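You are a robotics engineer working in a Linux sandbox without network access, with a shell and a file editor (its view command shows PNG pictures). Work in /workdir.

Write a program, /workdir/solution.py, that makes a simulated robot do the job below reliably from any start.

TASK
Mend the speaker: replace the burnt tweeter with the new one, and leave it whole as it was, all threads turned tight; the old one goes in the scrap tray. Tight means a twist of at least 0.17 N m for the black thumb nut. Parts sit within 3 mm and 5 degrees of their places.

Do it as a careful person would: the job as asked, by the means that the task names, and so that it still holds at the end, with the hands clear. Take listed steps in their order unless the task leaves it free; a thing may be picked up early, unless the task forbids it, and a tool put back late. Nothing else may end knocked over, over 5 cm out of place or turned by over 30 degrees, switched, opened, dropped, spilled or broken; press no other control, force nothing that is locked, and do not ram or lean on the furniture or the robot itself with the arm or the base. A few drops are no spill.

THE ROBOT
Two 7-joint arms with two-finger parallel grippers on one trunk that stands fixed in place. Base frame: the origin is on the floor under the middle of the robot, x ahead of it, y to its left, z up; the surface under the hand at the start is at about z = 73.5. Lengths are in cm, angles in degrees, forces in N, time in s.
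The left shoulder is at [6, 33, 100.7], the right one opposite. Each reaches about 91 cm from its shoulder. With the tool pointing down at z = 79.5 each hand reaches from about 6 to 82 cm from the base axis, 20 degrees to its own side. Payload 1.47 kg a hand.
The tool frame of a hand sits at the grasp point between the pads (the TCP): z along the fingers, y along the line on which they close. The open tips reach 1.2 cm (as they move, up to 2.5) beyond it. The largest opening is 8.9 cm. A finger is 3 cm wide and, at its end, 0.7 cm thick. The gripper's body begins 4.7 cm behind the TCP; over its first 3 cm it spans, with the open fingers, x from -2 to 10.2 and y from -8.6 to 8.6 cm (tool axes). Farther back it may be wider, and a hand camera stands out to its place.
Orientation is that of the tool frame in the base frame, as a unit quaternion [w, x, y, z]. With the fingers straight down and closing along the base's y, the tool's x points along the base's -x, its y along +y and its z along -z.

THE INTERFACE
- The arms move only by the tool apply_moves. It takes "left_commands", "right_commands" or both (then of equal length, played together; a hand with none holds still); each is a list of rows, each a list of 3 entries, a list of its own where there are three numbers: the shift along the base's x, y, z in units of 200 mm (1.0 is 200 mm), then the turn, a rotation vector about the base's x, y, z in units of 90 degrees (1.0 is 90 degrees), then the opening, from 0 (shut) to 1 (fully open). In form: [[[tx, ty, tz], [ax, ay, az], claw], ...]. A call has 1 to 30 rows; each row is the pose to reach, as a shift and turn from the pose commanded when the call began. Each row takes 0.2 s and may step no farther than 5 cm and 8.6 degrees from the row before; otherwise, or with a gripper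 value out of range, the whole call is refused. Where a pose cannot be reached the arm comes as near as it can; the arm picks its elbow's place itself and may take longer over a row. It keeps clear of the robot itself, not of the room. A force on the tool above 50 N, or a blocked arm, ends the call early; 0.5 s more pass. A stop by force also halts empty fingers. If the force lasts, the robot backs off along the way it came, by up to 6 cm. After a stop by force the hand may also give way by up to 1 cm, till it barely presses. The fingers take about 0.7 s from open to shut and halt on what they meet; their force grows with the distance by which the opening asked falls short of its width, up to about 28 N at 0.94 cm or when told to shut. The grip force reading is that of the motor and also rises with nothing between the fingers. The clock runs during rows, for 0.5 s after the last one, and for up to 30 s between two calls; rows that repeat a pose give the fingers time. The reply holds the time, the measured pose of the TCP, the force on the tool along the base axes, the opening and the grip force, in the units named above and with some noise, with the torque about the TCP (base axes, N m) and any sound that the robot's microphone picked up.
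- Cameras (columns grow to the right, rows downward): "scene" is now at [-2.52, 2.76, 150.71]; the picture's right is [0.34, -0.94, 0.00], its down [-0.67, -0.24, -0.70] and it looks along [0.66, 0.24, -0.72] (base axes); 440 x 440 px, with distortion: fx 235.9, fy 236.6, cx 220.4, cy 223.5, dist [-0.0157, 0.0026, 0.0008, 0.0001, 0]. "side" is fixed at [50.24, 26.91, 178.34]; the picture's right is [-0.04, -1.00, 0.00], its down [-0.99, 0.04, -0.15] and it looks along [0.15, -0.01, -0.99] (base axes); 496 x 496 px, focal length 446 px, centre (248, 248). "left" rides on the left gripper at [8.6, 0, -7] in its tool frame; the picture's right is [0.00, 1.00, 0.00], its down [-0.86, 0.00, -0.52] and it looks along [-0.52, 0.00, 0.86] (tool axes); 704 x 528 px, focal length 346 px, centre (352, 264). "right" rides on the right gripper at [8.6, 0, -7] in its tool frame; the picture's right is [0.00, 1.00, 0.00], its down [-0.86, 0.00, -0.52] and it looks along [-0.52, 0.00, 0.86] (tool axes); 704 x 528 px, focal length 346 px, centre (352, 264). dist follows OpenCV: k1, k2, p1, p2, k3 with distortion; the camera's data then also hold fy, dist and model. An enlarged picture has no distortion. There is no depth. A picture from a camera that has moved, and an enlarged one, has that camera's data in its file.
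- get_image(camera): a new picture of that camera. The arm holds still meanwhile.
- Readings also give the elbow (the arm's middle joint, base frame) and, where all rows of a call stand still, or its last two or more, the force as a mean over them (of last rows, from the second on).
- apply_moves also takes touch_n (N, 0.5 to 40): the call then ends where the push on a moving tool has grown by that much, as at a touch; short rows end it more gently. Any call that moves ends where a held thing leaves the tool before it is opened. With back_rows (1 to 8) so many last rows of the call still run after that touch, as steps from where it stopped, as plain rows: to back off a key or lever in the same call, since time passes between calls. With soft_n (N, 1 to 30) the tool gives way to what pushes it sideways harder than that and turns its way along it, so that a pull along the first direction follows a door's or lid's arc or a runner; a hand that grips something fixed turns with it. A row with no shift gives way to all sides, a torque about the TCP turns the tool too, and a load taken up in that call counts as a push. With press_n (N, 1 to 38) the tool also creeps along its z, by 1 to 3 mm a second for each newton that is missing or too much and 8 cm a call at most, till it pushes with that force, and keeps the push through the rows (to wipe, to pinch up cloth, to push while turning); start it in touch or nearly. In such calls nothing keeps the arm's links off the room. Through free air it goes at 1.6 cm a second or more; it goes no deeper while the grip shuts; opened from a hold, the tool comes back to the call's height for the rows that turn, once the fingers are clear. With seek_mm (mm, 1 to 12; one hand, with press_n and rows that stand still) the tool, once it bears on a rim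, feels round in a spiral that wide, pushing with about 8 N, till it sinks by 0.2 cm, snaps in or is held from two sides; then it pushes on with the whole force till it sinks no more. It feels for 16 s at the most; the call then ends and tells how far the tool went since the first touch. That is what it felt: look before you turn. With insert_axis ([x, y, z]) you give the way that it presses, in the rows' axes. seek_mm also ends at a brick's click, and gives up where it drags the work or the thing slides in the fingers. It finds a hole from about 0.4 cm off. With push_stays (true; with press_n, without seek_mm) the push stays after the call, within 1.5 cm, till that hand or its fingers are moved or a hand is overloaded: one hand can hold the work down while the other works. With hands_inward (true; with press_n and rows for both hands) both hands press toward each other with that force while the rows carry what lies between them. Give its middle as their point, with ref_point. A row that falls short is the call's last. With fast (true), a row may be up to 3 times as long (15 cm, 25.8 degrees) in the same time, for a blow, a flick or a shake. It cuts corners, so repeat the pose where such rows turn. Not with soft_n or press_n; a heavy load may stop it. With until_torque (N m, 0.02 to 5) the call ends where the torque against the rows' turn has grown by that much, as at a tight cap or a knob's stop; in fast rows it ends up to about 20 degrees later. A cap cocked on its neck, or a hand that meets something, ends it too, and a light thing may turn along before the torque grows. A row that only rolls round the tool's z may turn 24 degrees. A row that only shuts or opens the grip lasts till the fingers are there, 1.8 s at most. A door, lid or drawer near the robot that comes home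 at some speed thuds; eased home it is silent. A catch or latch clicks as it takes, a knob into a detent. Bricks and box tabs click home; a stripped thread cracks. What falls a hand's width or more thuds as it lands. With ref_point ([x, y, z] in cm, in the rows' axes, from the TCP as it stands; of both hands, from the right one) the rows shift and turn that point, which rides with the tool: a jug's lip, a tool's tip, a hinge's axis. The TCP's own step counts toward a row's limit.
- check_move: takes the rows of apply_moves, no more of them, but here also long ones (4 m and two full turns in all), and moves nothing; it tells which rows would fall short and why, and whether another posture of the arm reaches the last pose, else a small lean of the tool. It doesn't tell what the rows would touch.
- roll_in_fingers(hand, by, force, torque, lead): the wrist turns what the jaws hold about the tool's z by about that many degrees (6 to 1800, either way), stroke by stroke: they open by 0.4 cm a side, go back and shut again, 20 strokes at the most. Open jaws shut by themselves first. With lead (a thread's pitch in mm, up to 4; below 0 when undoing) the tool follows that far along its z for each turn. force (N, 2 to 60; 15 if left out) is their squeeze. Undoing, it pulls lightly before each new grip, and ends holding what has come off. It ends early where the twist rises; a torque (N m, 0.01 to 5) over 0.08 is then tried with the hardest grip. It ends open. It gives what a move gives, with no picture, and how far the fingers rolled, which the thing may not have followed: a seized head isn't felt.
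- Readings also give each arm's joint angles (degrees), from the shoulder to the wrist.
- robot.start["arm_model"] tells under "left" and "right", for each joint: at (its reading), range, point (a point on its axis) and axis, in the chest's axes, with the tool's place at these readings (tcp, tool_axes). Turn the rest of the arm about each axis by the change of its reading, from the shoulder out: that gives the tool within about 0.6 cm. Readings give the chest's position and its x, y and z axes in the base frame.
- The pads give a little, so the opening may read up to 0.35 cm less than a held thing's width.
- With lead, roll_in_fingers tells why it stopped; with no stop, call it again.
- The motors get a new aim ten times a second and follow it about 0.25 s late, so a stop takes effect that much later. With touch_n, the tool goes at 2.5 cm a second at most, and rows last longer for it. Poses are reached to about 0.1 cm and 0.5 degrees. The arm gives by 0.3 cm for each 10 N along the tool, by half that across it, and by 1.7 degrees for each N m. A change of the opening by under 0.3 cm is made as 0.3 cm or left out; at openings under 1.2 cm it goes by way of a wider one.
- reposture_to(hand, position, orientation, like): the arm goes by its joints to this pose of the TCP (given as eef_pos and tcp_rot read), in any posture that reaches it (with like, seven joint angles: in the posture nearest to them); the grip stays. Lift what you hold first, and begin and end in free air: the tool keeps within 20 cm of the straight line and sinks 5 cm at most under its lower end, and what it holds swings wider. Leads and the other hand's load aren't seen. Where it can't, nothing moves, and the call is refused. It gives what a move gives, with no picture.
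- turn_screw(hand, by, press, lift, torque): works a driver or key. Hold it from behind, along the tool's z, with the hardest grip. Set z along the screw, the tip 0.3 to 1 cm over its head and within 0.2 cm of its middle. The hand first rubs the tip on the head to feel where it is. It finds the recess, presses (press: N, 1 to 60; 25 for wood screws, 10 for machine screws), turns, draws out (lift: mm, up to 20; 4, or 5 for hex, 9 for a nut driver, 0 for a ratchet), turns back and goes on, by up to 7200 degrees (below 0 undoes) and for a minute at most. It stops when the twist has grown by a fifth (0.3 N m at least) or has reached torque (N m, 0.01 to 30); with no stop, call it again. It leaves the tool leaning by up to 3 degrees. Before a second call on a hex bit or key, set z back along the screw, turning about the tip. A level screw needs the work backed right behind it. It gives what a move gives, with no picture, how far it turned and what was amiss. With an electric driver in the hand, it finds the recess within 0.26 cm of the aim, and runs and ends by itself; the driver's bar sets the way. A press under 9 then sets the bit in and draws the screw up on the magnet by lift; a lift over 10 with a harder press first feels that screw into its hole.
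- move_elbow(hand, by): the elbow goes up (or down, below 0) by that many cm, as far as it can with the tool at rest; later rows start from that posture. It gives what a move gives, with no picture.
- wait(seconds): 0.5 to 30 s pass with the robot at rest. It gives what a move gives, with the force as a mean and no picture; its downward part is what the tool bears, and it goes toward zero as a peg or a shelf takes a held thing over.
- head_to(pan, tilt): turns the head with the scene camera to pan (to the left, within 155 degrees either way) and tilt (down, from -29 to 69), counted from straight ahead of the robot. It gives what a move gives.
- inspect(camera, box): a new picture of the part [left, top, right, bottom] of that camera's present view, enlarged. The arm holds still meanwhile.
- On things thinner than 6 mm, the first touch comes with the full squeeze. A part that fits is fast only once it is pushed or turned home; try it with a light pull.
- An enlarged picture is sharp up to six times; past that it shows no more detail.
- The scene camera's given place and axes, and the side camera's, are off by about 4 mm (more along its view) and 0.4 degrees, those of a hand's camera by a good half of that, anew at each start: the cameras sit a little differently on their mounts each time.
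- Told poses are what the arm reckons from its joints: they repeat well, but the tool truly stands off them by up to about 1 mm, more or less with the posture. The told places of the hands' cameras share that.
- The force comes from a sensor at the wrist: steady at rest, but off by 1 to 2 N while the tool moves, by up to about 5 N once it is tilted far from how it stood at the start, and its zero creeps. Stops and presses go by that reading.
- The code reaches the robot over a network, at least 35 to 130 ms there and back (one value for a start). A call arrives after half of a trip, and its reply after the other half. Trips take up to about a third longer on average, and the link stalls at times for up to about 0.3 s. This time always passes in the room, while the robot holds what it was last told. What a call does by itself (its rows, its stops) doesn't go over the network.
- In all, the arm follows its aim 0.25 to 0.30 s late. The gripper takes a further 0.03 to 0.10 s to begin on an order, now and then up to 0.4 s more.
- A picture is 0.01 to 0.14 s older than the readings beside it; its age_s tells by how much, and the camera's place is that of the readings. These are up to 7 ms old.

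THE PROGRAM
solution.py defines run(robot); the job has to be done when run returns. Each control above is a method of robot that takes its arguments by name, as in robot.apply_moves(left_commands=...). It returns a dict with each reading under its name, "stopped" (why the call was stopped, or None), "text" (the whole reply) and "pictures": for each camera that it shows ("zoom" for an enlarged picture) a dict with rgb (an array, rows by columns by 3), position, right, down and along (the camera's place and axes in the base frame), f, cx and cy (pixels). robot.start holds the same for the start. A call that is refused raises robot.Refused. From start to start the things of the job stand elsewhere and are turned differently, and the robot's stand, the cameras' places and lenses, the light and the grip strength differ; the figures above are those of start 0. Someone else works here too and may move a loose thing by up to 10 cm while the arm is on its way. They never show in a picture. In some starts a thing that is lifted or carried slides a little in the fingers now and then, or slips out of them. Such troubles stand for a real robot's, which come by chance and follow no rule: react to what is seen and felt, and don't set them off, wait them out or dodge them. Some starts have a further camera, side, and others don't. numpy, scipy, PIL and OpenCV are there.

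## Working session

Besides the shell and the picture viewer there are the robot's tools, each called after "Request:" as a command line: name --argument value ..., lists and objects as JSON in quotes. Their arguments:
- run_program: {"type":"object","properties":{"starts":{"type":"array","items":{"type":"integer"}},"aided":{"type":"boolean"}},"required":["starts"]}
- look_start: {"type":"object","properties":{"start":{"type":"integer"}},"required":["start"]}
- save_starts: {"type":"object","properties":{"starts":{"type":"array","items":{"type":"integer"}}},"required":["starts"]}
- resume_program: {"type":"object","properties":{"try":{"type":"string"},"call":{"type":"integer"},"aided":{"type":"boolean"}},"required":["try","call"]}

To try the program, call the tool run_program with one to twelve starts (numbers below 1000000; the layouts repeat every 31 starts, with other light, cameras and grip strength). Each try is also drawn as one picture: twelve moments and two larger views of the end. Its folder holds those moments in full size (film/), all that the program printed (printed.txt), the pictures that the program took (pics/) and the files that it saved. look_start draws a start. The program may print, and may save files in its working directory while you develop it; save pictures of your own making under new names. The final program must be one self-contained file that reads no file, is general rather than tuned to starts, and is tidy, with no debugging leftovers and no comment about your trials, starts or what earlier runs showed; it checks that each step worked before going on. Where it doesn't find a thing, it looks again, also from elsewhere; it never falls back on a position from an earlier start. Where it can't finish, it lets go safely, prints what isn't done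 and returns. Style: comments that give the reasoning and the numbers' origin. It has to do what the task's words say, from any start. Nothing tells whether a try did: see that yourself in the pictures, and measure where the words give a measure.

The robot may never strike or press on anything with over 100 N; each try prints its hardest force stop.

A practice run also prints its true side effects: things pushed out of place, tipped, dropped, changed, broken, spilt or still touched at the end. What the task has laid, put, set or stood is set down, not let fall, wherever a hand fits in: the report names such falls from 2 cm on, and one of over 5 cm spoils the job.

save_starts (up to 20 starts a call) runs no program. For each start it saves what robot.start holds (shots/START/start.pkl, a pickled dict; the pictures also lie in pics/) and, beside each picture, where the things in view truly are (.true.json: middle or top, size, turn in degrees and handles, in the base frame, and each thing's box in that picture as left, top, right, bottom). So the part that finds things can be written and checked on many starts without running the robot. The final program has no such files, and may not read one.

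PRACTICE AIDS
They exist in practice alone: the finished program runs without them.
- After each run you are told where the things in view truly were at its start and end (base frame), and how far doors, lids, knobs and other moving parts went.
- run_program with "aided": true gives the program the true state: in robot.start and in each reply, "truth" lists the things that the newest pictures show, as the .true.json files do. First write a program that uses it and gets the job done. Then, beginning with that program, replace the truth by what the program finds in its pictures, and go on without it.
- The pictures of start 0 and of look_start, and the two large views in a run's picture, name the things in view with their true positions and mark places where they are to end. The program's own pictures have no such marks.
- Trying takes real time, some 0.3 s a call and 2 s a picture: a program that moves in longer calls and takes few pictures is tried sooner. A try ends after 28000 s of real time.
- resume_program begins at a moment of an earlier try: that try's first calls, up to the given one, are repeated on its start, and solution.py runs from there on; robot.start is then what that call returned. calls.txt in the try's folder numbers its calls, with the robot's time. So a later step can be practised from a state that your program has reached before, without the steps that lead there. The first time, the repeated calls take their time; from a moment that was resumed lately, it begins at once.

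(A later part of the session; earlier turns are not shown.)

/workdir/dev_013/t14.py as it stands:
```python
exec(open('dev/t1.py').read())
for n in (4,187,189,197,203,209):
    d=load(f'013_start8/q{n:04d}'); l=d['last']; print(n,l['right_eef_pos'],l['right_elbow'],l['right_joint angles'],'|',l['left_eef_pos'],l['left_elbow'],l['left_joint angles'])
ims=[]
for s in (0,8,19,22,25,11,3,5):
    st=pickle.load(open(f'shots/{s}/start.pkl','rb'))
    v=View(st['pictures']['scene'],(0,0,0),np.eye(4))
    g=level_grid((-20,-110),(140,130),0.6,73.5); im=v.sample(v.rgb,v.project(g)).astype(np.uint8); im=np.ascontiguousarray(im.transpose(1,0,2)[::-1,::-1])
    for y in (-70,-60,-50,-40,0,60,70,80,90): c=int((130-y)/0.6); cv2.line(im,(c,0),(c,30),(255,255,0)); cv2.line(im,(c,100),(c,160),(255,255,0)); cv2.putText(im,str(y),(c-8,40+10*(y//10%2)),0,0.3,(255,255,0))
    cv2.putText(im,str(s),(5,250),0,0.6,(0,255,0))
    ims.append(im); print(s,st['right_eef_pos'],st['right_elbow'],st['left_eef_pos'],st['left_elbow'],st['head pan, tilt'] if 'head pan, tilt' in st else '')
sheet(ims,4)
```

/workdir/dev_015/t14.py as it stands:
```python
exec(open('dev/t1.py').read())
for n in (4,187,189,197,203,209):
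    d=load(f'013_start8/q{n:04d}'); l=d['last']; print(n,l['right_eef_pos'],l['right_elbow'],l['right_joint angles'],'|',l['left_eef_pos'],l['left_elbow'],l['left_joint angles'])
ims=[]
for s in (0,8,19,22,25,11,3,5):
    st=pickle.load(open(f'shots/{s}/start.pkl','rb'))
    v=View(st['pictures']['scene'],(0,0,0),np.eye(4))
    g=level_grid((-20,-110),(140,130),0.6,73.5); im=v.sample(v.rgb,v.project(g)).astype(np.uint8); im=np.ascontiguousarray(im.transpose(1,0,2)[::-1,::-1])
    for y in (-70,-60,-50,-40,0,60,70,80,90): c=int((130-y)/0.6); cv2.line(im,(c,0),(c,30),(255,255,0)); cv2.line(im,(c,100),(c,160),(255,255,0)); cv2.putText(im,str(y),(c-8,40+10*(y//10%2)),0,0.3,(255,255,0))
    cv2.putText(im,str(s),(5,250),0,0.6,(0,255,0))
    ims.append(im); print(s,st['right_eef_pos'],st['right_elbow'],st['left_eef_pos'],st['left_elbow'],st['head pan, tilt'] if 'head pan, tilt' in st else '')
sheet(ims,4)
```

```bash
cd /workdir && sed -n 1,340p dev/p5_job.py
```

```text
# ----------------------------------------------------------------------------------------------
# The work bench: finding, picking up and setting down
# ----------------------------------------------------------------------------------------------

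CLEAR_Z = SPEAKER_Z + 4.3  # 1.5 cm over the nuts, which are the highest things in reach
SURE = 0.62  # share of edge points met; things in plain view get 0.8 or more, chance under 0.6
# Points over which a hand camera looks for things, and how high above the table.
LOOKOUTS = [("left", 66, 20, 52), ("left", 64, 52, 42), ("left", 64, -2, 40),
            ("right", 68, -18, 44), ("left", 72, 32, 32), ("right", 64, -28, 36)]


class Bench:
    def __init__(self, robot):
        self.left, self.right = Arm(robot, "left"), Arm(robot, "right")
        self.table, self.speaker, self.tray = Table(), make_speaker(), make_tray()
        self.plate = make_plate()
        self.nuts = [make_nut(name, self.speaker) for name in ("near nut", "far nut")]
        self.burnt = make_tweeter("burnt tweeter", self.speaker,
                                  lambda red, green, blue: red > 0.95 * blue)
        self.new = make_tweeter("new tweeter", self.speaker,
                                lambda red, green, blue: blue > 1.7 * red)
        self.parts = [self.plate, *self.nuts, self.burnt, self.new]

    def lying(self, *but):
        """The things whose place is known and that are in no hand."""
        but += (self.left.load, self.right.load)
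        return [thing for thing in (self.speaker, self.tray, *self.parts)
                if thing.at is not None and not thing.astray and thing not in but]

    def is_on_speaker(self, thing):
        return thing in self.parts and self.speaker.covers(thing.place)

    def rest_height(self, thing, point):
        """The height of the thing's origin when it stands upright at that point."""
        if thing not in self.parts:
            return TABLE_Z - thing.low[2]
        studs = apply(self.speaker.at, [(-STUD_X, 0, 0), (STUD_X, 0, 0)])
        if thing in self.nuts and min(gap(point, stud) for stud in studs) < 1:
            # On a stud a nut stays as high as it was left, and one that fell there stays on top.
            return SPEAKER_Z + NUT_START if thing.astray else thing.place[2]
        if thing in self.nuts and self.plate in self.lying() and self.plate.covers(point):
            return self.plate.place[2] + self.plate.high[2]
        if thing in (self.burnt, self.new) and gap(point, self.speaker.place) < 0.6:
            return SPEAKER_Z
        if self.speaker.covers(point):
            return SPEAKER_Z - thing.low[2]
        return (TRAY_Z if self.tray.covers(point) else TABLE_Z) - thing.low[2]

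    def may_stand(self, thing, at):
        """Whether something bears the thing in that pose, and its twin isn't known to be there."""
        point = at[:3, 3]
        twins = [nut for nut in self.lying(thing) if nut in self.nuts and thing in self.nuts]
        return (abs(self.rest_height(thing, point) - point[2]) < 0.1
                and all(gap(twin.place, point) > 1.5 for twin in twins))

    def candidates(self, view, thing, near, radius):
        """Fits of the upright thing within radius of near, at each height that it may have."""
        yaws = np.arange(0, max(thing.period, 1), 4)
        if thing.period and radius < 3:
            yaws = yaw_of(thing.at) + np.arange(-8, 9, 2)
        elif thing is self.speaker and thing.at is not None:
            # Where its ends are out of view, it also fits turned end for end about the woofer.
            yaws = yaw_of(thing.at) + np.arange(-80, 81, 4)
        ground = level_grid(np.subtract(near[:2], radius), np.add(near[:2], radius + 0.01),
                            radius / 6, 0).reshape(-1, 3)
        ground = [*ground, *(other.place for other in self.lying()
                             if gap(other.place, near) < 1.5 * radius)]
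        fits = []
        for z in {round(self.rest_height(thing, point), 2) for point in ground}:
            # The search is as coarse as about a fortieth of the thing's size.
            fits += [settle(view, thing, guess, thing.size / 40)
                     for guess in search(view, thing, z, near, radius, yaws)]
            if thing.at is not None and abs(thing.place[2] - z) < 0.1:
                fits.append(settle(view, thing, upright((*thing.place[:2], z), yaw_of(thing.at)), 0))
        return [(at, share) for at, share, _ in sorted(fits, key=lambda found: -found[2])
                if share > 0.3 and self.may_stand(thing, at) and has_its_colour(view, thing, at)]

    def see(self, view, thing, near, radius):
        """Looks for the upright thing within radius of near, and notes its pose if it is there."""
        enlarged = []
        for at, share in self.candidates(view, thing, near, radius):
            if thing in self.nuts:
                # Small and black as it is, only an enlarged view tells a nut from other things.
                if len(enlarged) == 4 or any(gap(at[:3, 3], other) < 0.3 for other in enlarged):
                    continue
                enlarged.append(at[:3, 3])
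                close = view.arm.look_closely(view, thing.corners(at))
                at, share, _ = settle(close, thing, at, 0.15)
            # The speaker's straight edges also fit well where it is shifted along them.
            if share > (0.72 if thing is self.speaker else SURE):
                if thing.at is not None and thing.period == 180:
                    # Of its two like ends, take each to be the one that was there before.
                    before = yaw_of(thing.at)
                    at = upright(at[:3, 3], before + wrap(yaw_of(at) - before, 180))
                self.note(thing, at)
                return True
        return False

    def note(self, thing, at):
        if thing is self.speaker and thing.at is not None:
            for part in self.lying(thing):
                if self.is_on_speaker(part):
                    part.at = at @ inverse(thing.at) @ part.at
        thing.at, thing.astray = at, False

    def see_again(self, view, thing):
        """Looks where the thing was, then as far round it as someone may have moved it."""
        return any(self.see(view, thing, thing.place, radius) for radius in (1.5, 13))

    def look_out(self, side, x, y, height):
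        arm = self.left if side == "left" else self.right
        self.make_way_for(arm)
        arm.unfold(arm.vantage((x, y, TABLE_Z), height))
        return arm.look()

    def hunt(self, thing):
        """Looks for a thing that isn't where it was, first round there, then all over the table."""
        lookouts = list(LOOKOUTS)
        if thing.at is not None:
            x, y, _ = thing.place
            side = "left" if y > -10 else "right"
            lookouts = [(side, x, y + aside, 32) for aside in (0, 10, -10)] + lookouts
        for side, x, y, height in lookouts:
            view = self.look_out(side, x, y, height)
            if thing is not self.speaker:
                self.see_again(view, self.speaker)
            if self.see(view, thing, (x, y), 0.8 * height):
                return
        raise Setback(f"the {thing.name} is nowhere to be seen")

    def make_way_for(self, arm):
        """Draws the other arm back to its own side."""
        other = self.right if arm is self.left else self.left
        if gap(other.aim[:3, 3], other.folded[:3, 3]) > 3:
            other.unfold(other.folded)

    def travel(self, arm, target):
        """Goes up, across and down, so that the hand and its load pass over everything."""
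        self.make_way_for(arm)
        if arm.aim[2, 3] > SPEAKER_Z + 20:  # from a lookout, or from being folded
            above = hand_pose((*target[:2, 3], SPEAKER_Z + 16), arm.bearing(target[:3, 3]))
            arm.unfold(arm.within_reach(above))
        low = hand_points(arm["width"])
        if arm.load:
            low = np.vstack([low, arm.load.corners(arm.held)])
        for end in (arm.aim, target):
            lack = CLEAR_Z - apply(end, low)[:, 2].min()
            if lack > 0.3 and gap(arm.aim[:3, 3], target[:3, 3]) > 1:
                arm.move(arm.within_reach(shifted(end, (0, 0, lack))), 3.0)
        arm.move(target, 3.0 if arm.load else 4.5)

    def crowding(self, hand, part):
        """Grows as the opened hand comes within 2 cm of other things; 100 or more if it touches."""
        points = apply(hand, hand_points(part.claw * FULL_OPENING))
        gaps = [thing.distance(points).min() for thing in self.lying(part)]
        gaps = np.array([*gaps, points[:, 2].min() - TABLE_Z])
        return (np.maximum(2 - gaps, 0) ** 2).sum() + 100 * (gaps < 0.1).sum()

    def choose_grip(self, part, former=None):
        """The arm and the hand's pose with the most room, and with no more tilt than reach asks."""
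        options = []
        for arm, tilt in itertools.product((self.left, self.right), range(0, 41, 10)):
            for turn in range(0, 360, part.period or 15):
                # The hand tilts about the middle of the pads' hold, 2.05 cm beyond the TCP.
                hand = hand_pose((0, 0, part.grip - 2.05), turn, tilt) @ pose((0, 0, -2.05))
                hand = part.at @ hand
                twist = abs(arm.twist(hand))
                if twist <= 100 and arm.reaches(shifted(hand, (0, 0, 2))):
                    cost = twist / 100 + tilt / 4 + 2 * (tilt > 0) + 6 * (arm is self.right)
                    if former is not None:  # a look is the more exact, the less the hand moves after it
                        cost += np.linalg.norm(turn_of(hand @ inverse(former))) / 30
                    options.append((cost + self.crowding(hand, part), arm, hand))
        if not options or min(option[0] for option in options) >= 100:
            raise Setback(f"no hand gets at the {part.name}")
        return min(options, key=lambda option: option[0])[1:]

    def approach(self, part):
        """Brings open fingers over the part, looking twice on the way, as it may be moved."""
        for _ in range(5):
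            if part.astray:
                self.hunt(part)
            arm, grip = self.choose_grip(part)
            arm.set_claw(part.claw)
            for back in (10, 3.5):
                self.travel(arm, arm.within_reach(grip @ pose((0, 0, -back))))
                view, before = arm.look(), part.place
                things = [self.speaker, part] if self.is_on_speaker(part) else [part]
                missing = next((thing for thing in things if not self.see_again(view, thing)), None)
                if missing:
                    self.hunt(missing)
                if missing or gap(before, part.place) > 1.5:
                    break
                chosen, grip = self.choose_grip(part, grip)
                if chosen is not arm:
                    break
            else:
                return arm, grip
        raise Setback(f"the {part.name} doesn't stay where it is seen")

    def close_on(self, arm, part, grip):
        arm.move(arm.within_reach(grip @ pose((0, 0, -3))))
        if not arm.follow(grip, 0.5, touch_n=6):
            raise Setback(f"the fingers met something on the way to the {part.name}")
        arm.set_claw(0.0)
        if not -0.45 < arm["width"] - part.width < 0.25:
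            arm.set_claw(part.claw)
            raise Setback(f"the fingers didn't close on the {part.name}")

    def pick_up(self, part):
        """Returns the arm that then holds the part, lifted clear of what it stood on or in."""
        for arm in (self.left, self.right):
            if arm.load is part:
                return arm
        arm, grip = self.approach(part)
        self.close_on(arm, part, grip)
        arm.take(part)
        if not arm.follow(shifted(arm.aim, (0, 0, 2.6)), 0.5, touch_n=12):
            arm.follow(grip, 0.5)
            arm.release()
            raise Setback(f"the {part.name} doesn't come free")
        return arm

    def check_hold(self, arm):
        """Measures how the part sits in the fingers.

        Returns a view of what lies round it, and whether the part could be made out.
        """
        part, view = arm.load, arm.look()
        expected = arm.pose @ arm.held
        close = arm.look_closely(view, part.corners(expected)) if part in self.nuts else view
        # Between two flat pads a part can slide, and tip about the line on which they close.
        free = SLIDE + LIFT + TURN * bool(part.period)
        best, most = None, 0
        for tip, sink in itertools.product((0, 12, -12, 25, -25), (0, 0.4, 0.8, 1.2)):
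            start = expected @ pose((0, 0, -sink), (0, tip, 0))
            point = start[:3, 3]
            found = search(close, part, point[2], point, 1.5, [yaw_of(expected)], 1)
            for guess in [start, *(shifted(start, at[:3, 3] - point) for at in found)]:
                at, share, met = fit(close, part.edges, guess, free + TIP, 0.2)
                if share > SURE and met > most:
                    best, most, sure = at, met, share > 0.75
            if best is not None and sure:
                break
        if best is not None:
            if np.radians(lean_of(inverse(expected) @ best)) * part.size < 0.06:
                # So little at the rim is the picture's noise rather than a tipping.
                level = shifted(expected, best[:3, 3] - expected[:3, 3])
                best = fit(close, part.edges, level, free)[0]
            part.at, arm.held = best, inverse(arm.pose) @ best
        view.hide(part.corners(part.at))
        return view, best is not None

    def hand_for(self, arm, point, facing):
        """The hand's pose that has the held part upright at the point."""
        hand = inverse(arm.held)
        return upright(point, facing - yaw_of(hand)) @ hand

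    def lower(self, arm, hand, above):
        """Lowers the part till it bears, slowly from above on. Returns how high it stays."""
        arm.move(shifted(hand, (0, 0, max(above, arm.aim[2, 3] - hand[2, 3]))), 2.0)
        if (arm.follow(shifted(hand, (0, 0, above)), 0.5, touch_n=6)
                and arm.follow(shifted(hand, (0, 0, -0.7)), 0.15, touch_n=4)):
            raise Setback(f"nothing bears the {arm.load.name}")
        return arm.pose[2, 3] - hand[2, 3]

    def free_spot(self, arm):
        """The hand's pose at the nearest bare place for its load that the left hand gets at."""
        part = arm.load
        size = np.hypot(*part.high[:2]) if part.period else part.high[0]
        room = self.table.room() - size
        for thing in self.lying(part):
            room = np.minimum(room, thing.level_distance(self.table.grid) - size)
        points, room = self.table.grid[room > 1], room[room > 1]
        from_left = np.linalg.norm(points[:, :2] - self.left.shoulder[:2], axis=1)
        cost = (np.linalg.norm(points[:, :2] - part.place[:2], axis=1)
                + 8 * np.maximum(4.5 - room, 0) + 6 * np.maximum(from_left - 66, 0))
        for point in points[np.argsort(cost)] - (0, 0, part.low[2]):
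            hand = self.hand_for(arm, point, arm.bearing(point))
            if arm.reaches(shifted(hand, (0, 0, 11))) and self.crowding(hand, part) < 3.5:
                return hand
        raise Setback(f"there is no bare place for the {part.name}")

    def set_aside(self, arm):
        """Stands the held part on the table, after seeing that nothing was moved to that place."""
        part = arm.load
        for _ in range(4):
            hand = self.free_spot(arm)
            point = (hand @ arm.held)[:3, 3]
            self.travel(arm, shifted(hand, (0, 0, 9)))
            view, measured = self.check_hold(arm)
            for thing in self.lying():
                if thing.level_distance(point) < 10 + part.size and not self.is_on_speaker(thing):
                    self.see_again(view, thing)
            if min(thing.level_distance(point) for thing in self.lying()) > part.size:
                break
        leeway = 0.6 if measured else 2.0
        if self.lower(arm, self.hand_for(arm, point, arm.bearing(point)), leeway + 0.2) > leeway:
            self.table.avoid(point)
            raise Setback(f"something lies where the {part.name} was to go")
        arm.release()
        part.at = upright(point, yaw_of(part.at))
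        arm.rise(5)
        if not self.see(arm.look(), part, point, 2.5):
            raise Setback(f"the {part.name} doesn't stand where it was put")


# ----------------------------------------------------------------------------------------------
# The job
# ----------------------------------------------------------------------------------------------

STROKE = 240  # degrees a grip, half to either side of the middle of the wrist's range


class Repair(Bench):
    def __init__(self, robot):
        super().__init__(robot)
        self.home = None  # where the speaker stood, if it had to be drawn nearer
        self.threaded = set(self.nuts)

    def stud(self, nut, height):
        side = 1 if abs(wrap(yaw_of(self.speaker.at))) < 90 else -1
        side *= 1 if nut is self.nuts[1] else -1
        return apply(self.speaker.at, (side * STUD_X, 0, height))

    def survey(self):
        for lookout in LOOKOUTS[:2]:
            view = self.look_out(*lookout)
            for thing in (self.speaker, self.tray, self.new):
                if thing.at is None and self.speaker.at is not None or thing is self.speaker:
                    self.see(view, thing, lookout[1:3], 42)
            if self.speaker.at is not None:
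                self.table.update(view, self.speaker)
        for thing in (self.speaker, self.tray, self.new):
            if thing.at is None:
                self.hunt(thing)

    def study_speaker(self):
        """Calibrates the left camera on the speaker, and sees that the parts are on it."""
        arm, views, poses = self.left, [], []
        edges = np.vstack([self.speaker.edges, self.plate.edges])
```

```bash
cd /workdir && sed -n 341,700p dev/p5_job.py
```

```text
        arm.set_claw(1.0)
        # Views from one spot alone couldn't tell a turned camera from a turned speaker.
        for twist, along, height in ((0, -11, 13), (-90, -4, 12), (0, 3, 15), (90, 0, 12), (0, 0, 8)):
            point = apply(self.speaker.at, (0, along, height))
            hand = hand_pose(point, arm.bearing(point) + twist)
            self.travel(arm, arm.within_reach(hand))
            view = arm.look()
            if not self.see_again(view, self.speaker):
                self.hunt(self.speaker)
                raise Setback("the speaker isn't where it was")
            views.append(view)
            poses.append(fit(view, edges, self.speaker.at, ANY, 0.4)[0])
        mount, at, misfit_left = calibrate(views, edges, poses)
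        if misfit_left > 0.5:
            raise Setback("the views of the speaker don't agree")
        arm.mount, self.speaker.at = mount, at
        self.plate.at, self.burnt.at = at, upright(at[:3, 3])
        for nut in self.nuts:
            nut.at = upright(self.stud(nut, NUT_SEAT))

    def slide_speaker(self, by):
        """Slides the speaker by its face plate, gripped 2 cm short of the middle for the reach."""
        arm = self.left
        near = (self.stud(self.nuts[0], 0) - self.speaker.place) / STUD_X
        grip = hand_pose(self.speaker.place + 2 * near + (0, 0, self.plate.grip), heading(-near))
        arm.set_claw(self.plate.claw)
        self.travel(arm, arm.within_reach(shifted(grip, (0, 0, 4))))
        before = self.speaker.at
        if not self.see_again(arm.look(), self.speaker):
            self.hunt(self.speaker)
        if gap(before[:3, 3], self.speaker.place) > 0.5:
            raise Setback("the speaker isn't where it was")
        self.close_on(arm, self.plate, self.speaker.at @ inverse(before) @ grip)
        arm.follow(shifted(arm.aim, by), 0.5, touch_n=30)
        arm.set_claw(self.plate.claw)
        arm.rise(5)
        self.note(self.speaker, shifted(self.speaker.at, by))
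        if not self.see_again(arm.look(), self.speaker):
            self.hunt(self.speaker)

    def beyond_reach(self):
        """By how much the far stud is too far off for an upright hand."""
        hand = hand_pose(self.stud(self.nuts[1], NUT_START + 5), 0)
        return gap(hand[:3, 3], self.left.within_reach(hand)[:3, 3])

    def draw_speaker_near(self):
        """Only an upright hand can turn a nut, so the far one must be within its reach."""
        for _ in range(3):
            lack = self.beyond_reach()
            if lack == 0:
                return
            if self.home is None:
                self.home = self.speaker.at
            inward = self.left.bearing(self.stud(self.nuts[1], 0)) + 180

            def way(turn):
                # 1 cm more, as the arm gives by about half of that under the drag.
                return upright(STILL, inward + turn)[:3, 0] * (lack + 1) / np.cos(np.radians(turn))

            def cost(turn):
                gaps = [self.speaker.level_distance(thing.corners(thing.at) - way(turn)).min()
                        for thing in (self.tray, self.new)]
                return np.linalg.norm(way(turn)) + 10 * max(2 - min(gaps), 0)

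            self.slide_speaker(way(min(range(-45, 46, 15), key=cost)))
        raise Setback("the speaker doesn't come near enough")

    def put_speaker_back(self):
        for _ in range(3):
            if self.home is None or gap(self.home[:3, 3], self.speaker.place) < 1:
                return
            self.slide_speaker(self.home[:3, 3] - self.speaker.place)
        raise Setback("the speaker doesn't slide back")

    def roll(self, by, claw, **options):
        """Sets the claw, then rolls the wrist; shut fingers follow the thread's lead."""
        count = int(np.ceil(abs(by) / 24))
        lead = 0 if claw else PITCH / 360
        turns = [0, *np.linspace(by / count, by, count), by]
        return self.left.play([((0, 0, lead * turn), (0, 0, turn), claw) for turn in turns], **options)

    def lifts_off(self):
        """Lifts the gripped nut off its stud, unless a light pull shows that the thread holds."""
        arm, start = self.left, self.left.aim
        # Arm and pads give by 0.06 cm a newton, so 0.3 cm beyond any push pulls with about 5 N.
        arm.play([((0, 0, 0.3 + 0.07 * max(arm.push, 0)), STILL, 0.0)] * 3)
        if arm.push > -1.5 and arm.follow(shifted(arm.aim, (0, 0, 1.2)), 0.3, touch_n=5):
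            return True
        arm.follow(start, 1.0)
        return False

    def unscrew(self, nut):
        arm = self.left
        self.approach(nut)
        if self.beyond_reach():
            raise Setback("the speaker isn't where it was")
        height = nut.place[2] - SPEAKER_Z
        point = self.stud(nut, height + nut.grip)
        self.close_on(arm, nut, hand_pose(point, arm.bearing(point) - STROKE / 2))
        for _ in range(16):  # the thread takes about six turns
            self.roll(STROKE, 0.0)
            height = min(height + PITCH * STROKE / 360, NUT_START)
            nut.at = upright(self.stud(nut, height))
            if self.lifts_off():
                self.threaded.discard(nut)
                nut.at = upright(apply(arm.pose, (0, 0, nut.grip)))
                return arm.take(nut)
            self.roll(-STROKE, nut.claw)
        raise Setback(f"the {nut.name} doesn't come off")

    def take_off_nut(self, nut):
        if nut in self.threaded:
            self.draw_speaker_near()
            self.unscrew(nut)
        self.set_aside(self.pick_up(nut))

    def take_off_plate(self):
        self.set_aside(self.pick_up(self.plate))

    def scrap_burnt_tweeter(self):
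        arm = self.pick_up(self.burnt)
        for _ in range(3):
            point = self.tray.place + (0, 0, TRAY_Z - TABLE_Z - self.burnt.low[2])
            hand = self.hand_for(arm, point, arm.bearing(point))
            self.travel(arm, arm.within_reach(shifted(hand, (0, 0, 10))))
            view, measured = self.check_hold(arm)
            if not self.see_again(view, self.tray):
                self.set_aside(arm)
                self.hunt(self.tray)
                raise Setback("the scrap tray isn't where it was")
            if gap(point, self.tray.place) < 1:
                break
        leeway = 0.6 if measured else 2.0
        if self.lower(arm, self.hand_for(arm, point, arm.bearing(point)), leeway + 0.2) > leeway:
            raise Setback("the burnt tweeter doesn't get down into the tray")
        arm.release()
        arm.rise(7)
        view = arm.look()
        self.see_again(view, self.tray)
        if not (self.see(view, self.burnt, point, 4) and self.tray.covers(self.burnt.place)):
            raise Setback("the burnt tweeter isn't in the tray")

    def line_up(self, part, goal, hover):
        """Brings the part over its place on the speaker, both measured in the same view.

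        goal() gives that place and the hand's facing. Returns the hand's pose with it home.
        """
        arm = self.left
        for _ in range(4):
            hand = self.hand_for(arm, *goal())
            self.travel(arm, arm.within_reach(shifted(hand, (0, 0, hover))))
            view, measured = self.check_hold(arm)
            if not measured or lean_of(arm.held) < (174 if part in self.nuts else 167):
                self.set_aside(arm)
                raise Setback(f"the {part.name} has shifted in the fingers")
            if not self.see_again(view, self.speaker):
                self.set_aside(arm)
                self.hunt(self.speaker)
                raise Setback("the speaker isn't where it was")
            hand = self.hand_for(arm, *goal())
            # Near its goal the arm's own errors are the same as there, and drop out.
            if gap(hand[:3, 3], arm.aim[:3, 3]) < 0.6:
                return hand
        raise Setback(f"the {part.name} can't be brought over its place")

    def seat(self, part, goal, hover, above):
        """Puts the held part home, and sees that it is well within the task's 3 mm and 5 degrees."""
        arm, hand = self.left, self.line_up(part, goal, hover)
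        if self.lower(arm, hand, above) > 0.4:
            # With under 1 mm of play it may catch on a rim, and then has to be felt home.
            arm.play([(STILL, STILL, 0.0)] * 3, press_n=8, seek_mm=3)
        if arm.pose[2, 3] - hand[2, 3] > 0.4:
            raise Setback(f"the {part.name} doesn't go down into its place")
        arm.release()
        part.at = upright(self.speaker.place, yaw_of(part.at))
        arm.rise(4.5)
        view = arm.look()
        if not (self.see_again(view, self.speaker) and self.see(view, part, part.place, 1.5)):
            raise Setback(f"the {part.name} isn't in its place")
        free = SLIDE + LIFT + ROCK + TIP + TURN * bool(part.period)
        off = inverse(self.speaker.at) @ fit(view, part.edges, part.at, free)[0]
        if (gap(off[:3, 3], STILL) > 0.25 or off[2, 3] > 0.4 or lean_of(off) > 4
                or part.period and abs(wrap(yaw_of(off), 180)) > 3):
            raise Setback(f"the {part.name} sits askew")

    def fit_new_tweeter(self):
        # In its hole the flange lies too low for tilted fingers, so a tweeter that only a tilted
        # hand or the right one reaches is first stood nearer.
        for _ in range(3):
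            arm = self.pick_up(self.new)
            if arm is self.left and lean_of(arm.held) > 172:
                break
            self.set_aside(arm)
        else:
            raise Setback("the new tweeter can't be brought within the left hand's reach")

        def goal():
            return self.speaker.place, heading(self.stud(self.nuts[1], 0) - self.speaker.place)

        self.seat(self.new, goal, 4.8, 2.4)

    def fit_plate(self):
        arm = self.pick_up(self.plate)

        def goal():
            along = heading(self.stud(self.nuts[1], 0) - self.speaker.place)
            return self.speaker.place, along + wrap(yaw_of(inverse(arm.held)), 180)

        self.seat(self.plate, goal, 3.8, 2.7)

    def start_nut(self, nut):
        arm = self.pick_up(nut)

        def goal():
            point = self.stud(nut, NUT_START)
            return point, arm.bearing(point) + 45

        hand = self.line_up(nut, goal, 1.8)
        if self.lower(arm, hand, 0.7) > 0.45:
            raise Setback(f"the {nut.name} doesn't get down on its stud")
        # The first third of a turn goes round the stud, wherever the nut sits in the fingers.
        for _ in range(3):
            about = upright(self.stud(nut, 0))
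            arm.follow(about @ upright((0, 0, -0.04), -50) @ inverse(about) @ arm.aim, 1.0)
        if self.lifts_off():
            raise Setback(f"the {nut.name} didn't take the thread")
        arm.release()
        self.threaded.add(nut)
        nut.at = upright(self.stud(nut, NUT_START))

    def tighten(self, nut):
        """Turns on in small steps while reading the twist; True if it is tight."""
        arm, twists = self.left, []
        arm.set_claw(nut.claw)
        point = self.stud(nut, NUT_SEAT + nut.grip)
        arm.move(hand_pose(point, arm.bearing(point) + 45))
        idle = arm["ft_torque"][2]
        for _ in range(15):
            self.roll(-6, 0.0)
            twists.append(arm["ft_torque"][2] - idle)
        arm.set_claw(nut.claw)
        # The reading chatters as the pads slip over the knurls, so one high value isn't enough.
        return sorted(twists)[-3] >= TIGHT + 0.02

    def check_down(self, nut):
        """Seen at a slant, a nut that has jammed short of the plate seems to stand off its stud."""
        arm = self.left
        point = self.stud(nut, NUT_SEAT)
        nut.at = upright(point)
        arm.move(arm.within_reach(hand_pose(point + (0, 0, nut.grip + 4), yaw_of(arm.aim))), 2.0)
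        view = arm.look()
        if not (self.see_again(view, self.speaker) and self.see(view, nut, point, 1.5)
                and gap(nut.place, self.stud(nut, 0)) < 0.15):
            raise Setback(f"the {nut.name} isn't down on the face plate")

    def screw_on(self, nut):
        arm = self.left
        self.draw_speaker_near()
        if nut in self.threaded:
            self.approach(nut)
        else:
            self.start_nut(nut)
        arm.set_claw(nut.claw)
        height = nut.place[2] - SPEAKER_Z
        for _ in range(16):
            point = self.stud(nut, height + nut.grip)
            start = hand_pose(point, arm.bearing(point) + STROKE / 2)
            back = arm.twist(start) - arm.twist(arm.aim)
            if gap(arm.aim[:3, 3], point) < 0.5 and back > 24:
                self.roll(back, nut.claw)
            self.travel(arm, start)
            free = self.roll(-STROKE, 0.0, until_torque=0.12)
            height = max(height - PITCH * STROKE / 360, NUT_SEAT)
            nut.at = upright(self.stud(nut, height))
            if not free and self.tighten(nut):
                return self.check_down(nut)
        raise Setback(f"the {nut.name} doesn't get tight")

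    def steps(self):
        near, far = self.nuts
        return [("find the speaker, the tray and the new tweeter", self.survey),
                ("measure the speaker", self.study_speaker),
                ("take off the near nut", lambda: self.take_off_nut(near)),
                ("take off the far nut", lambda: self.take_off_nut(far)),
                ("take off the face plate", self.take_off_plate),
                ("put the burnt tweeter in the scrap tray", self.scrap_burnt_tweeter),
                ("put the new tweeter in", self.fit_new_tweeter),
                ("put the face plate back", self.fit_plate),
                ("screw the far nut tight", lambda: self.screw_on(far)),
                ("screw the near nut tight", lambda: self.screw_on(near)),
                ("slide the speaker back", self.put_speaker_back)]

    def back_off(self):
        """Goes straight up out of whatever the hands are among, with any load that comes along."""
        for arm in (self.left, self.right):
            if not arm.load and arm.claw == 0:
                arm.set_claw(min((arm["width"] + 1.5) / FULL_OPENING, 1.0))
            if arm.pose[2, 3] < CLEAR_Z + 3:
                up = arm.within_reach(shifted(arm.aim, (0, 0, 4)))
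                if not arm.follow(up, 0.5, touch_n=10) and arm.load:
                    arm.release()
                    arm.move(up, 1.0)

    def let_go(self):
        """Sets down what is still held, if need be right where it is, and lifts the hands clear."""
        for arm in (self.left, self.right):
            with contextlib.suppress(Setback, arm.robot.Refused):
                if arm.load:
                    self.set_aside(arm)
            with contextlib.suppress(Setback, arm.robot.Refused):
                if arm.load:
                    arm.follow(shifted(arm.aim, (0, 0, TABLE_Z - arm.aim[2, 3])), 0.4, touch_n=4)
                    arm.release()
            with contextlib.suppress(Setback, arm.robot.Refused):
                self.back_off()
                if arm.aim[2, 3] < SPEAKER_Z + 15:
                    arm.rise(SPEAKER_Z + 18 - arm.aim[2, 3], 3.0)

    def persist(self, step):
        """Tries a step, and after a setback again from what is then seen. True once it is done."""
        for attempt in range(8):
            try:
                if attempt:
                    self.back_off()
                if attempt in (3, 6):  # what fails time and again may come from a bad grip
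                    for arm in (self.left, self.right):
                        if arm.load:
                            self.set_aside(arm)
                step()
                return True
            except (Setback, self.left.robot.Refused) as trouble:
                print(f"Trouble: {trouble}.")
        return False


def run(robot):
    repair = Repair(robot)
    steps = repair.steps()
    while steps and repair.persist(steps[0][1]):
        print(f"Done: {steps.pop(0)[0]}.")
    repair.let_go()
    if steps:
        print("Not done:", "; ".join(what for what, _ in steps))
```

```bash
cd /workdir && cat dev/tail_log.py dev/x_drop.py build.sh dev/t1.py dev/t14.py dev/t15.py; cat lg.sh la.sh; ls runs
```

```text
# ---- development log
np.set_printoptions(precision=2, suppress=True, linewidth=200)
_run = run
_LOG = open('log.txt', 'w')
_print = print
def print(*a):
    _print(*a); _print('##', *a, file=_LOG); _LOG.flush()
def log(*a):
    _print(*a, file=_LOG); _LOG.flush()
class _Rob:
    def __init__(s, r): s.r = r; s.start = r.start; s.Refused = r.Refused; s.n = 0; s.truth = []; s.k = 0; s.last = r.start
    def __getattr__(s, name):
        def f(**kw):
            import inspect as I, pickle
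            s.n += 1
            r = getattr(s.r, name)(**kw)
            who = '<'.join(x.function for x in I.stack(0)[1:7] if x.function not in ('play', '<lambda>', 'run', '<module>', 'f', 'persist', '<genexpr>', 'follow'))
            if name in ('get_image', 'inspect'):
                s.truth = r.get('truth', []); s.k += 1
                pic = dict(list(r['pictures'].values())[0]); pic['jpg'] = cv2.imencode('.png', np.asarray(pic.pop('rgb')))[1]
                pickle.dump(dict(pic=pic, truth=s.truth, last={k: v for k, v in s.last.items() if k != 'pictures'}, cam=kw['camera'], tag=who), open(f'q{s.n:04d}.pkl', 'wb'))
                log(s.n, name, who)
            else:
                s.last = r
                h = kw.get('hand') or ('left' if 'left_commands' in kw else 'right')
                extra = [l[:150] for l in r['text'].split('\n') if not l.startswith(('left_', 'right_', 'chest', 'head', 'clock')) and 'joints allow' not in l and 'so far' not in l]
                w, *xyz = r[h + '_tcp_rot']; m = Rotation.from_quat([*xyz, w]).as_matrix()
                log(s.n, f"t{r['clock']}", who, h[0], r[h + '_eef_pos'], f"f{heading(m[:,0]):.1f} l{np.degrees(np.arccos(min(1,-m[2,2]))):.1f}", 'F', r[h + '_contact_force'], 'T', r[h + '_ft_torque'][2], 'w', r[h + '_width'], 'g', r[h + '_grip_force'], *(['elbow', r[h + '_elbow'], r[h + '_joint angles']] if name == 'reposture_to' or abs(r[h + '_elbow'][1]) > 42 else []), *extra)
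            return r
        return f
_see, _fit, _cal, _hold = Bench.see, fit, calibrate, Bench.check_hold
_fits = []
def fit(*a, **k):
    r = _fit(*a, **k); _fits.append(round(r[1], 2)); return r
def see(self, view, thing, near, radius):
    _fits.clear(); r = _see(self, view, thing, near, radius); zoomed = _fits[-1:] if 'nut' in thing.name else ''
    key = {'face plate': 'aluminium face plate', 'speaker': 'aluminium face plate', 'near nut': 'black thumb nut', 'far nut': 'black thumb nut'}.get(thing.name, thing.name)
    tr = [(t['centre'], t['yaw'], t['tilt']) for t in self.left.robot.truth if t['name'] == key and 'centre' in t]
    log('    see', thing.name, radius, r, *((thing.place, round(yaw_of(thing.at), 1)) if r else ()), sorted(_fits)[::-1][:4], zoomed, 'TRUE', tr)
    return r
def calibrate(*a):
    r = _cal(*a); log('    cal', r[0][:3, 3], turn_of(r[0]), r[1][:3, 3], yaw_of(r[1]), r[2])
    import pickle; pickle.dump(r, open('cal.pkl', 'wb')); return r
def check_hold(self, arm):
    _fits.clear()
    try: return _hold(self, arm)
    finally: log('    held', arm.held[:3, 3], arm.held[:3, 2], _fits)
Bench.see, Bench.check_hold = see, check_hold
def run(robot):
    _run(_Rob(robot))
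import zlib
def run(robot):
    rob = _Rob(robot); r = Repair(rob); arm = r.left
    rng = np.random.default_rng(zlib.crc32(np.asarray(robot.start['pictures']['scene']['rgb']).tobytes()))
    r.survey(); r.study_speaker(); r.draw_speaker_near()
    def views(part):
        key = {'face plate': 'aluminium face plate', 'near nut': 'black thumb nut', 'far nut': 'black thumb nut'}.get(part.name, part.name)
        x, y, _ = part.place; arm.load = None; part.astray = True
        arm.set_claw(1.0)
        v = r.look_out('left', x, y, 32)
        tr = [t for t in rob.truth if t['name'] == key and all(gap(t['centre'], o.place) > 0.5 for o in r.nuts if o is not part and key.endswith('nut'))]
        if not tr: log('DROP', part.name, 'unseen'); return
        t = min(tr, key=lambda t: gap(t['centre'], (x, y))); P = np.array(t['centre'])
        log('DROP', part.name, rob.n, np.round([x, y], 1), t['centre'], t['yaw'], t['tilt'])
        part.at = upright(P); box = box_corners(P - part.size - 0.5, P + part.size + 0.5)
        arm.look_closely(v, box)
        for tw in (-70, 0, 70):
            try:
                r.travel(arm, arm.within_reach(hand_pose((P[0], P[1], max(P[2] + 8, 86.5)), arm.bearing(P) + tw)))
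                v = arm.look(); arm.look_closely(v, box)
            except Setback as e: log('setback', e)
    def drop(part, origin_ok):
        mode = rng.choice(['origin', 'moving', 'tilt'], p=[0.4, 0.25, 0.35] if origin_ok else [0.1, 0.3, 0.6])
        if part is r.plate and mode == 'tilt': mode = 'moving'
        log('MODE', part.name, mode)
        if mode == 'origin':
            arm.rise(rng.uniform(0.5, 3)); arm.play([(STILL, STILL, part.claw)] * 5)
        elif mode == 'moving':
            hand = r.free_spot(arm); r.travel(arm, shifted(arm.aim, (0, 0, max(0.1, 90 - arm.aim[2, 3]))))
            d = (hand[:3, 3] - arm.aim[:3, 3]) * (1, 1, 0); n = int(np.linalg.norm(d) / 3) + 3; k = rng.integers(0, n - 2)
            arm.load = None
            arm.play([(d * (i + 1) / n, STILL, 0.0 if i < k else part.claw) for i in range(n)])
            part.at = upright(arm.aim[:3, 3] - d * (1 - (k + 2) / n))
        else:
            hand = r.free_spot(arm); p = hand[:3, 3]; tilt = rng.choice([50, 80, 100]); log('tilt', tilt)
            r.travel(arm, shifted(hand, (0, 0, 14)))
            arm.move(hand_pose((p[0], p[1], 90), arm.bearing(p), tilt)); arm.move(shifted(arm.aim, (0, 0, -8 if gap(p, (0,0)) > 0 and tilt < 70 else -4)), 1.0)
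            arm.load = None; arm.play([(STILL, STILL, 1.0)] * 5); arm.move(shifted(arm.aim, (0, 0, 14)))
        views(part)
    for part in (r.new, *r.nuts, r.plate, r.burnt):
        try:
            if part in r.nuts: r.unscrew(part)
            else:
                if r.pick_up(part) is not arm: r.set_aside(r.right); r.pick_up(part)
            drop(part, part is not r.new)
        except (Setback, robot.Refused) as e:
            log('setback', e); arm.load = None; arm.set_claw(1.0); arm.rise(5)
#!/bin/bash
cd /workdir
cat dev/p0_head.py dev/p1_geom.py <(echo; echo) dev/p2_parts.py dev/p3_vision.py dev/p4_arm.py dev/p5_job.py > final.py
if [ "$1" = final ]; then cp final.py solution.py; else cat final.py dev/tail_log.py $1 > solution.py; fi
python -m py_compile solution.py && wc -l solution.py
import sys,pickle,glob,json,time
exec(open('final.py').read())
np.set_printoptions(precision=3,suppress=True,linewidth=200)
def load(pat):
    d=pickle.load(open(sorted(glob.glob('runs/'+pat+'*'))[0],'rb'))
    if 'jpg' in d['pic']: d['pic']['rgb']=cv2.imdecode(d['pic'].pop('jpg'),1)
    return d
def rect(v,at,z,hx,hy,res):
    g=level_grid((-hx,-hy),(hx,hy),res,z); return v.sample(v.rgb,v.project(apply(at,g)))
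def draw(v,thing,at,size=300,pad=10):
    e,bd=thing.showing(at,v.eye); p=v.project(apply(at,e[:,:3])); lo=p.min(0)-pad; hi=p.max(0)+pad; s=size/(hi-lo).max()
    im=cv2.warpAffine(v.rgb,np.array([[s,0,-lo[0]*s],[0,s,-lo[1]*s]]),(size,size),flags=cv2.INTER_CUBIC)
    im=np.clip((np.clip(im,0,255)/255)**0.7*255,0,255).astype(np.uint8)
    for q,b_ in zip((p-lo)*s,bd): cv2.circle(im,(int(round(q[0])),int(round(q[1]))),1,(0,255,0) if b_ else (255,255,0),-1)
    return im
def sheet(ims,cols,out='pics/a.png'):
    ims=list(ims)
    while len(ims)%cols: ims.append(ims[0]*0)
    cv2.imwrite(out,np.vstack([np.hstack(ims[i:i+cols]) for i in range(0,len(ims),cols)])[...,::-1])
def tool(d):
    h=d['cam']; q=d['last'][h+'_tcp_rot']; m=np.eye(4); m[:3,:3]=Rotation.from_quat([*q[1:],q[0]]).as_matrix(); m[:3,3]=d['last'][h+'_eef_pos']; return m
class Fake:
    def __init__(s,last): s.start=last
def view_of(d,mount=None,off=(0,0,0),k=2):
    a=Arm(Fake(d['last']),d['cam']); a.mount=mount; a.offsets=[np.array(off,float)]
    return View(d['pic'],a,max(1,d['pic']['f']/345.6/k))
def mapim(b,v):
    im=v.sample(v.rgb,v.project(b.table.grid)).astype(np.uint8); m=im.copy(); m[b.table.bare]=(0,200,0)
    return cv2.resize(np.hstack([im,m]).transpose(1,0,2)[::-1,::-1],None,fx=2,fy=2,interpolation=cv2.INTER_NEAREST)
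def offs(run,cam='left'):
    import os
    o=[]
    for f in sorted(glob.glob(f'runs/{run}/q*.pkl')):
        d=pickle.load(open(f,'rb'))
        if d['cam']==cam and d['pic']['f']<400: o.append(d['pic']['position']-apply(tool(d),CAMERA))
    return np.mean(o,0)
def mnt(run):
    try: return pickle.load(open(f'runs/{run}/cal.pkl','rb'))[0]
    except FileNotFoundError: return None
import functools; offs=functools.cache(offs)
def V(run,n,cal=True,k=2):
    d=load(f'{run}/q{n:04d}'); return d,view_of(d,mnt(run) if cal and d['cam']=='left' else None,offs(run,d['cam']),k)
def over(v,edges,at,gain=8):
    pts,ac,px,w,_=match_edges(v,edges,at,4.0); q=v.project(apply(at,pts)); o=((q-px)*ac).sum(1)
    im=v.rgb.astype(np.uint8).copy()
    for p,oo,ww,a in zip(q,o,w,ac):
        c=(0,255,0) if abs(oo)<1 and ww>0.5 else (255,0,255) if ww>0.5 else (255,255,0)
        cv2.circle(im,tuple(np.round(p).astype(int)),1,c,-1); cv2.line(im,tuple(np.round(p).astype(int)),tuple(np.round(p-a*oo*gain).astype(int)),c,1)
    return im
exec(open('dev/t1.py').read())
def case(s,n,name):
    run=f'016_start{s}'; fs=[int(f[-8:-4]) for f in sorted(glob.glob(f'runs/{run}/q*.pkl'))]; i=fs.index(n)
    d,top=V(run,n); b=Bench(Fake(d['last'])); b.speaker.at=pickle.load(open(f'runs/{run}/cal.pkl','rb'))[1]
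    part={p.name:p for p in b.parts}[name]
    L=[l for l in open(f'runs/{run}/log.txt') if l.startswith(f'DROP {name} {n} ')][0]
    import re; c=np.array(eval(re.findall(r'\[[^\]]*,[^\]]*\]',L)[0])); tilt=int(L.split()[-1])
    zs=[]
    for k in (1,3,5,7):
        if i+k>=len(fs): break
        _,base=V(run,fs[i+k-1]); sc=np.clip(base.pixel_size(c)/min(part.size/58,0.05),1,4)
        zs.append(V(run,fs[i+k],k=sc)[1])
    return b,part,top,zs,c,tilt
def truepose(part,zs,c,tilt):
    mid=(0,0,-0.2 if 'twee' in part.name else 0.7); best=None
    for yaw in range(0,360,10 if tilt%180 or part.period else 360):
        t=upright(STILL,yaw)@pose(turn=(0,tilt,0)); r=fit(zs,part,shifted(t,c-apply(t,mid)),ANY,0.25)
        if best is None or r[2]>best[2]: best=r
    return best
CASES=((0,165,'far nut'),(6,106,'near nut'),(1,105,'near nut'),(4,95,'near nut'),(16,161,'far nut'),(1,35,'new tweeter'),(16,213,'burnt tweeter'),(2,37,'new tweeter'),(0,35,'new tweeter'))
if __name__=='__main__':
    ims=[]
    for cs in CASES:
        b,part,top,zs,c,tilt=case(*cs); at,sh,met=truepose(part,zs,c,tilt)
        print(cs,tilt,round(lean_of(at),1),apply(at,(0,0,-0.2 if 'twee' in part.name else 0.7))-c,round(sh,2),[round(fit([z],part,at,SLIDE)[1],2) for z in zs])
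        ims.append([draw(z,part,at,210,6) for z in zs])
    sheet([r[k] for k in range(4) for r in ims],len(ims))
exec(open('dev/t1.py').read())
ims=[]
for run,n in (('013_start11',223),('013_start11',230),('013_start11',233),('013_start19',299),('013_start30',314),('013_start22',184)):
    d,v=V(run,n); ims.append(v.rgb.astype(np.uint8)); print([(t['name'],t.get('centre'),t.get('yaw'),t.get('tilt')) for t in d['truth']])
sheet(ims,3)
#!/bin/bash
# lg.sh run from to [width]
awk -v a=$2 -v b=$3 '{ if ($1 ~ /^[0-9]+$/) n=$1; if (n>=a && n<=b) print }' runs/$1/log.txt | sed 's/<_run_code//; s/follow<//; s/stopped in row/STOP/; s/(left hand): the force on the tool changed by as much as was asked.*/touch/' | cut -c1-${4:-210}
#!/bin/bash
# la.sh run pattern lines
n=$(grep -n "$2" runs/$1/log.txt | head -1 | cut -d: -f1); n=$((n-${4:-0}))
tail -n +$n runs/$1/log.txt | sed 's/<_run_code//; s/follow<//; s/stopped in row/STOP/; s/(left hand): the force on the tool changed by as much as was asked.*/touch/; s/hardest press.*far: [0-9]*//; s/check_hold<check_hold/check_hold/' | cut -c1-${5:-220} | head -$3
003_start0
004_start1
005_start1
006_start1
007_start1
008_start1
009_start30
010_start30
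011_start30
012_start1
012_start30
013_start1
013_start11
013_start19
013_start2
013_start22
013_start3
013_start30
013_start8
014_start8
015_start1
015_start10
015_start11
015_start19
015_start22
015_start3
015_start30
015_start4
015_start5
015_start6
015_start7
015_start9
016_start0
016_start1
016_start10
016_start12
016_start14
016_start15
016_start16
016_start2
016_start20
016_start3
016_start4
016_start6
017_start10
```

```bash
cd /workdir && ./build.sh && time python dev/t14.py; grep -h "^DROP" runs/016_start*/log.txt | wc -l
```

```text
1498 solution.py
(0, 165, 'far nut') 90 88.0 [ 0.03  -0.025  0.052] 0.59 [np.float32(0.61), np.float32(0.62), np.float32(0.66), np.float32(0.63)]
(6, 106, 'near nut') 90 90.9 [ 0.036  0.019 -0.017] 0.67 [np.float32(0.67), np.float32(0.67), np.float32(0.79), np.float32(0.7)]
(1, 105, 'near nut') 180 177.7 [0.041 0.013 0.114] 0.58 [np.float32(0.58), np.float32(0.62), np.float32(0.62), np.float32(0.66)]
(4, 95, 'near nut') 0 1.2 [-0.003 -0.023  0.007] 0.79 [np.float32(0.91), np.float32(0.87), np.float32(0.79), np.float32(0.75)]
(16, 161, 'far nut') 180 176.8 [-0.064 -0.015 -0.017] 0.55 [np.float32(0.51), np.float32(0.63), np.float32(0.7), np.float32(0.68)]
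(1, 35, 'new tweeter') 68 66.9 [ 0.054  0.061 -0.036] 0.65 [np.float32(0.64), np.float32(0.68), np.float32(0.89), np.float32(0.72)]
(16, 213, 'burnt tweeter') 68 67.0 [ 0.037  0.022 -0.053] 0.55 [np.float32(0.61), np.float32(0.78), np.float32(0.65), np.float32(0.76)]
(2, 37, 'new tweeter') 180 179.5 [ 0.02  -0.06   0.112] 0.83 [np.float32(0.85), np.float32(0.85), np.float32(0.92), np.float32(0.88)]
(0, 35, 'new tweeter') 0 0.7 [-0.008 -0.003 -0.078] 0.93 [np.float32(0.95), np.float32(0.9), np.float32(0.95), np.float32(0.97)]
40
real	0m30.821s
user	0m30.224s
sys	0m0.403s
```

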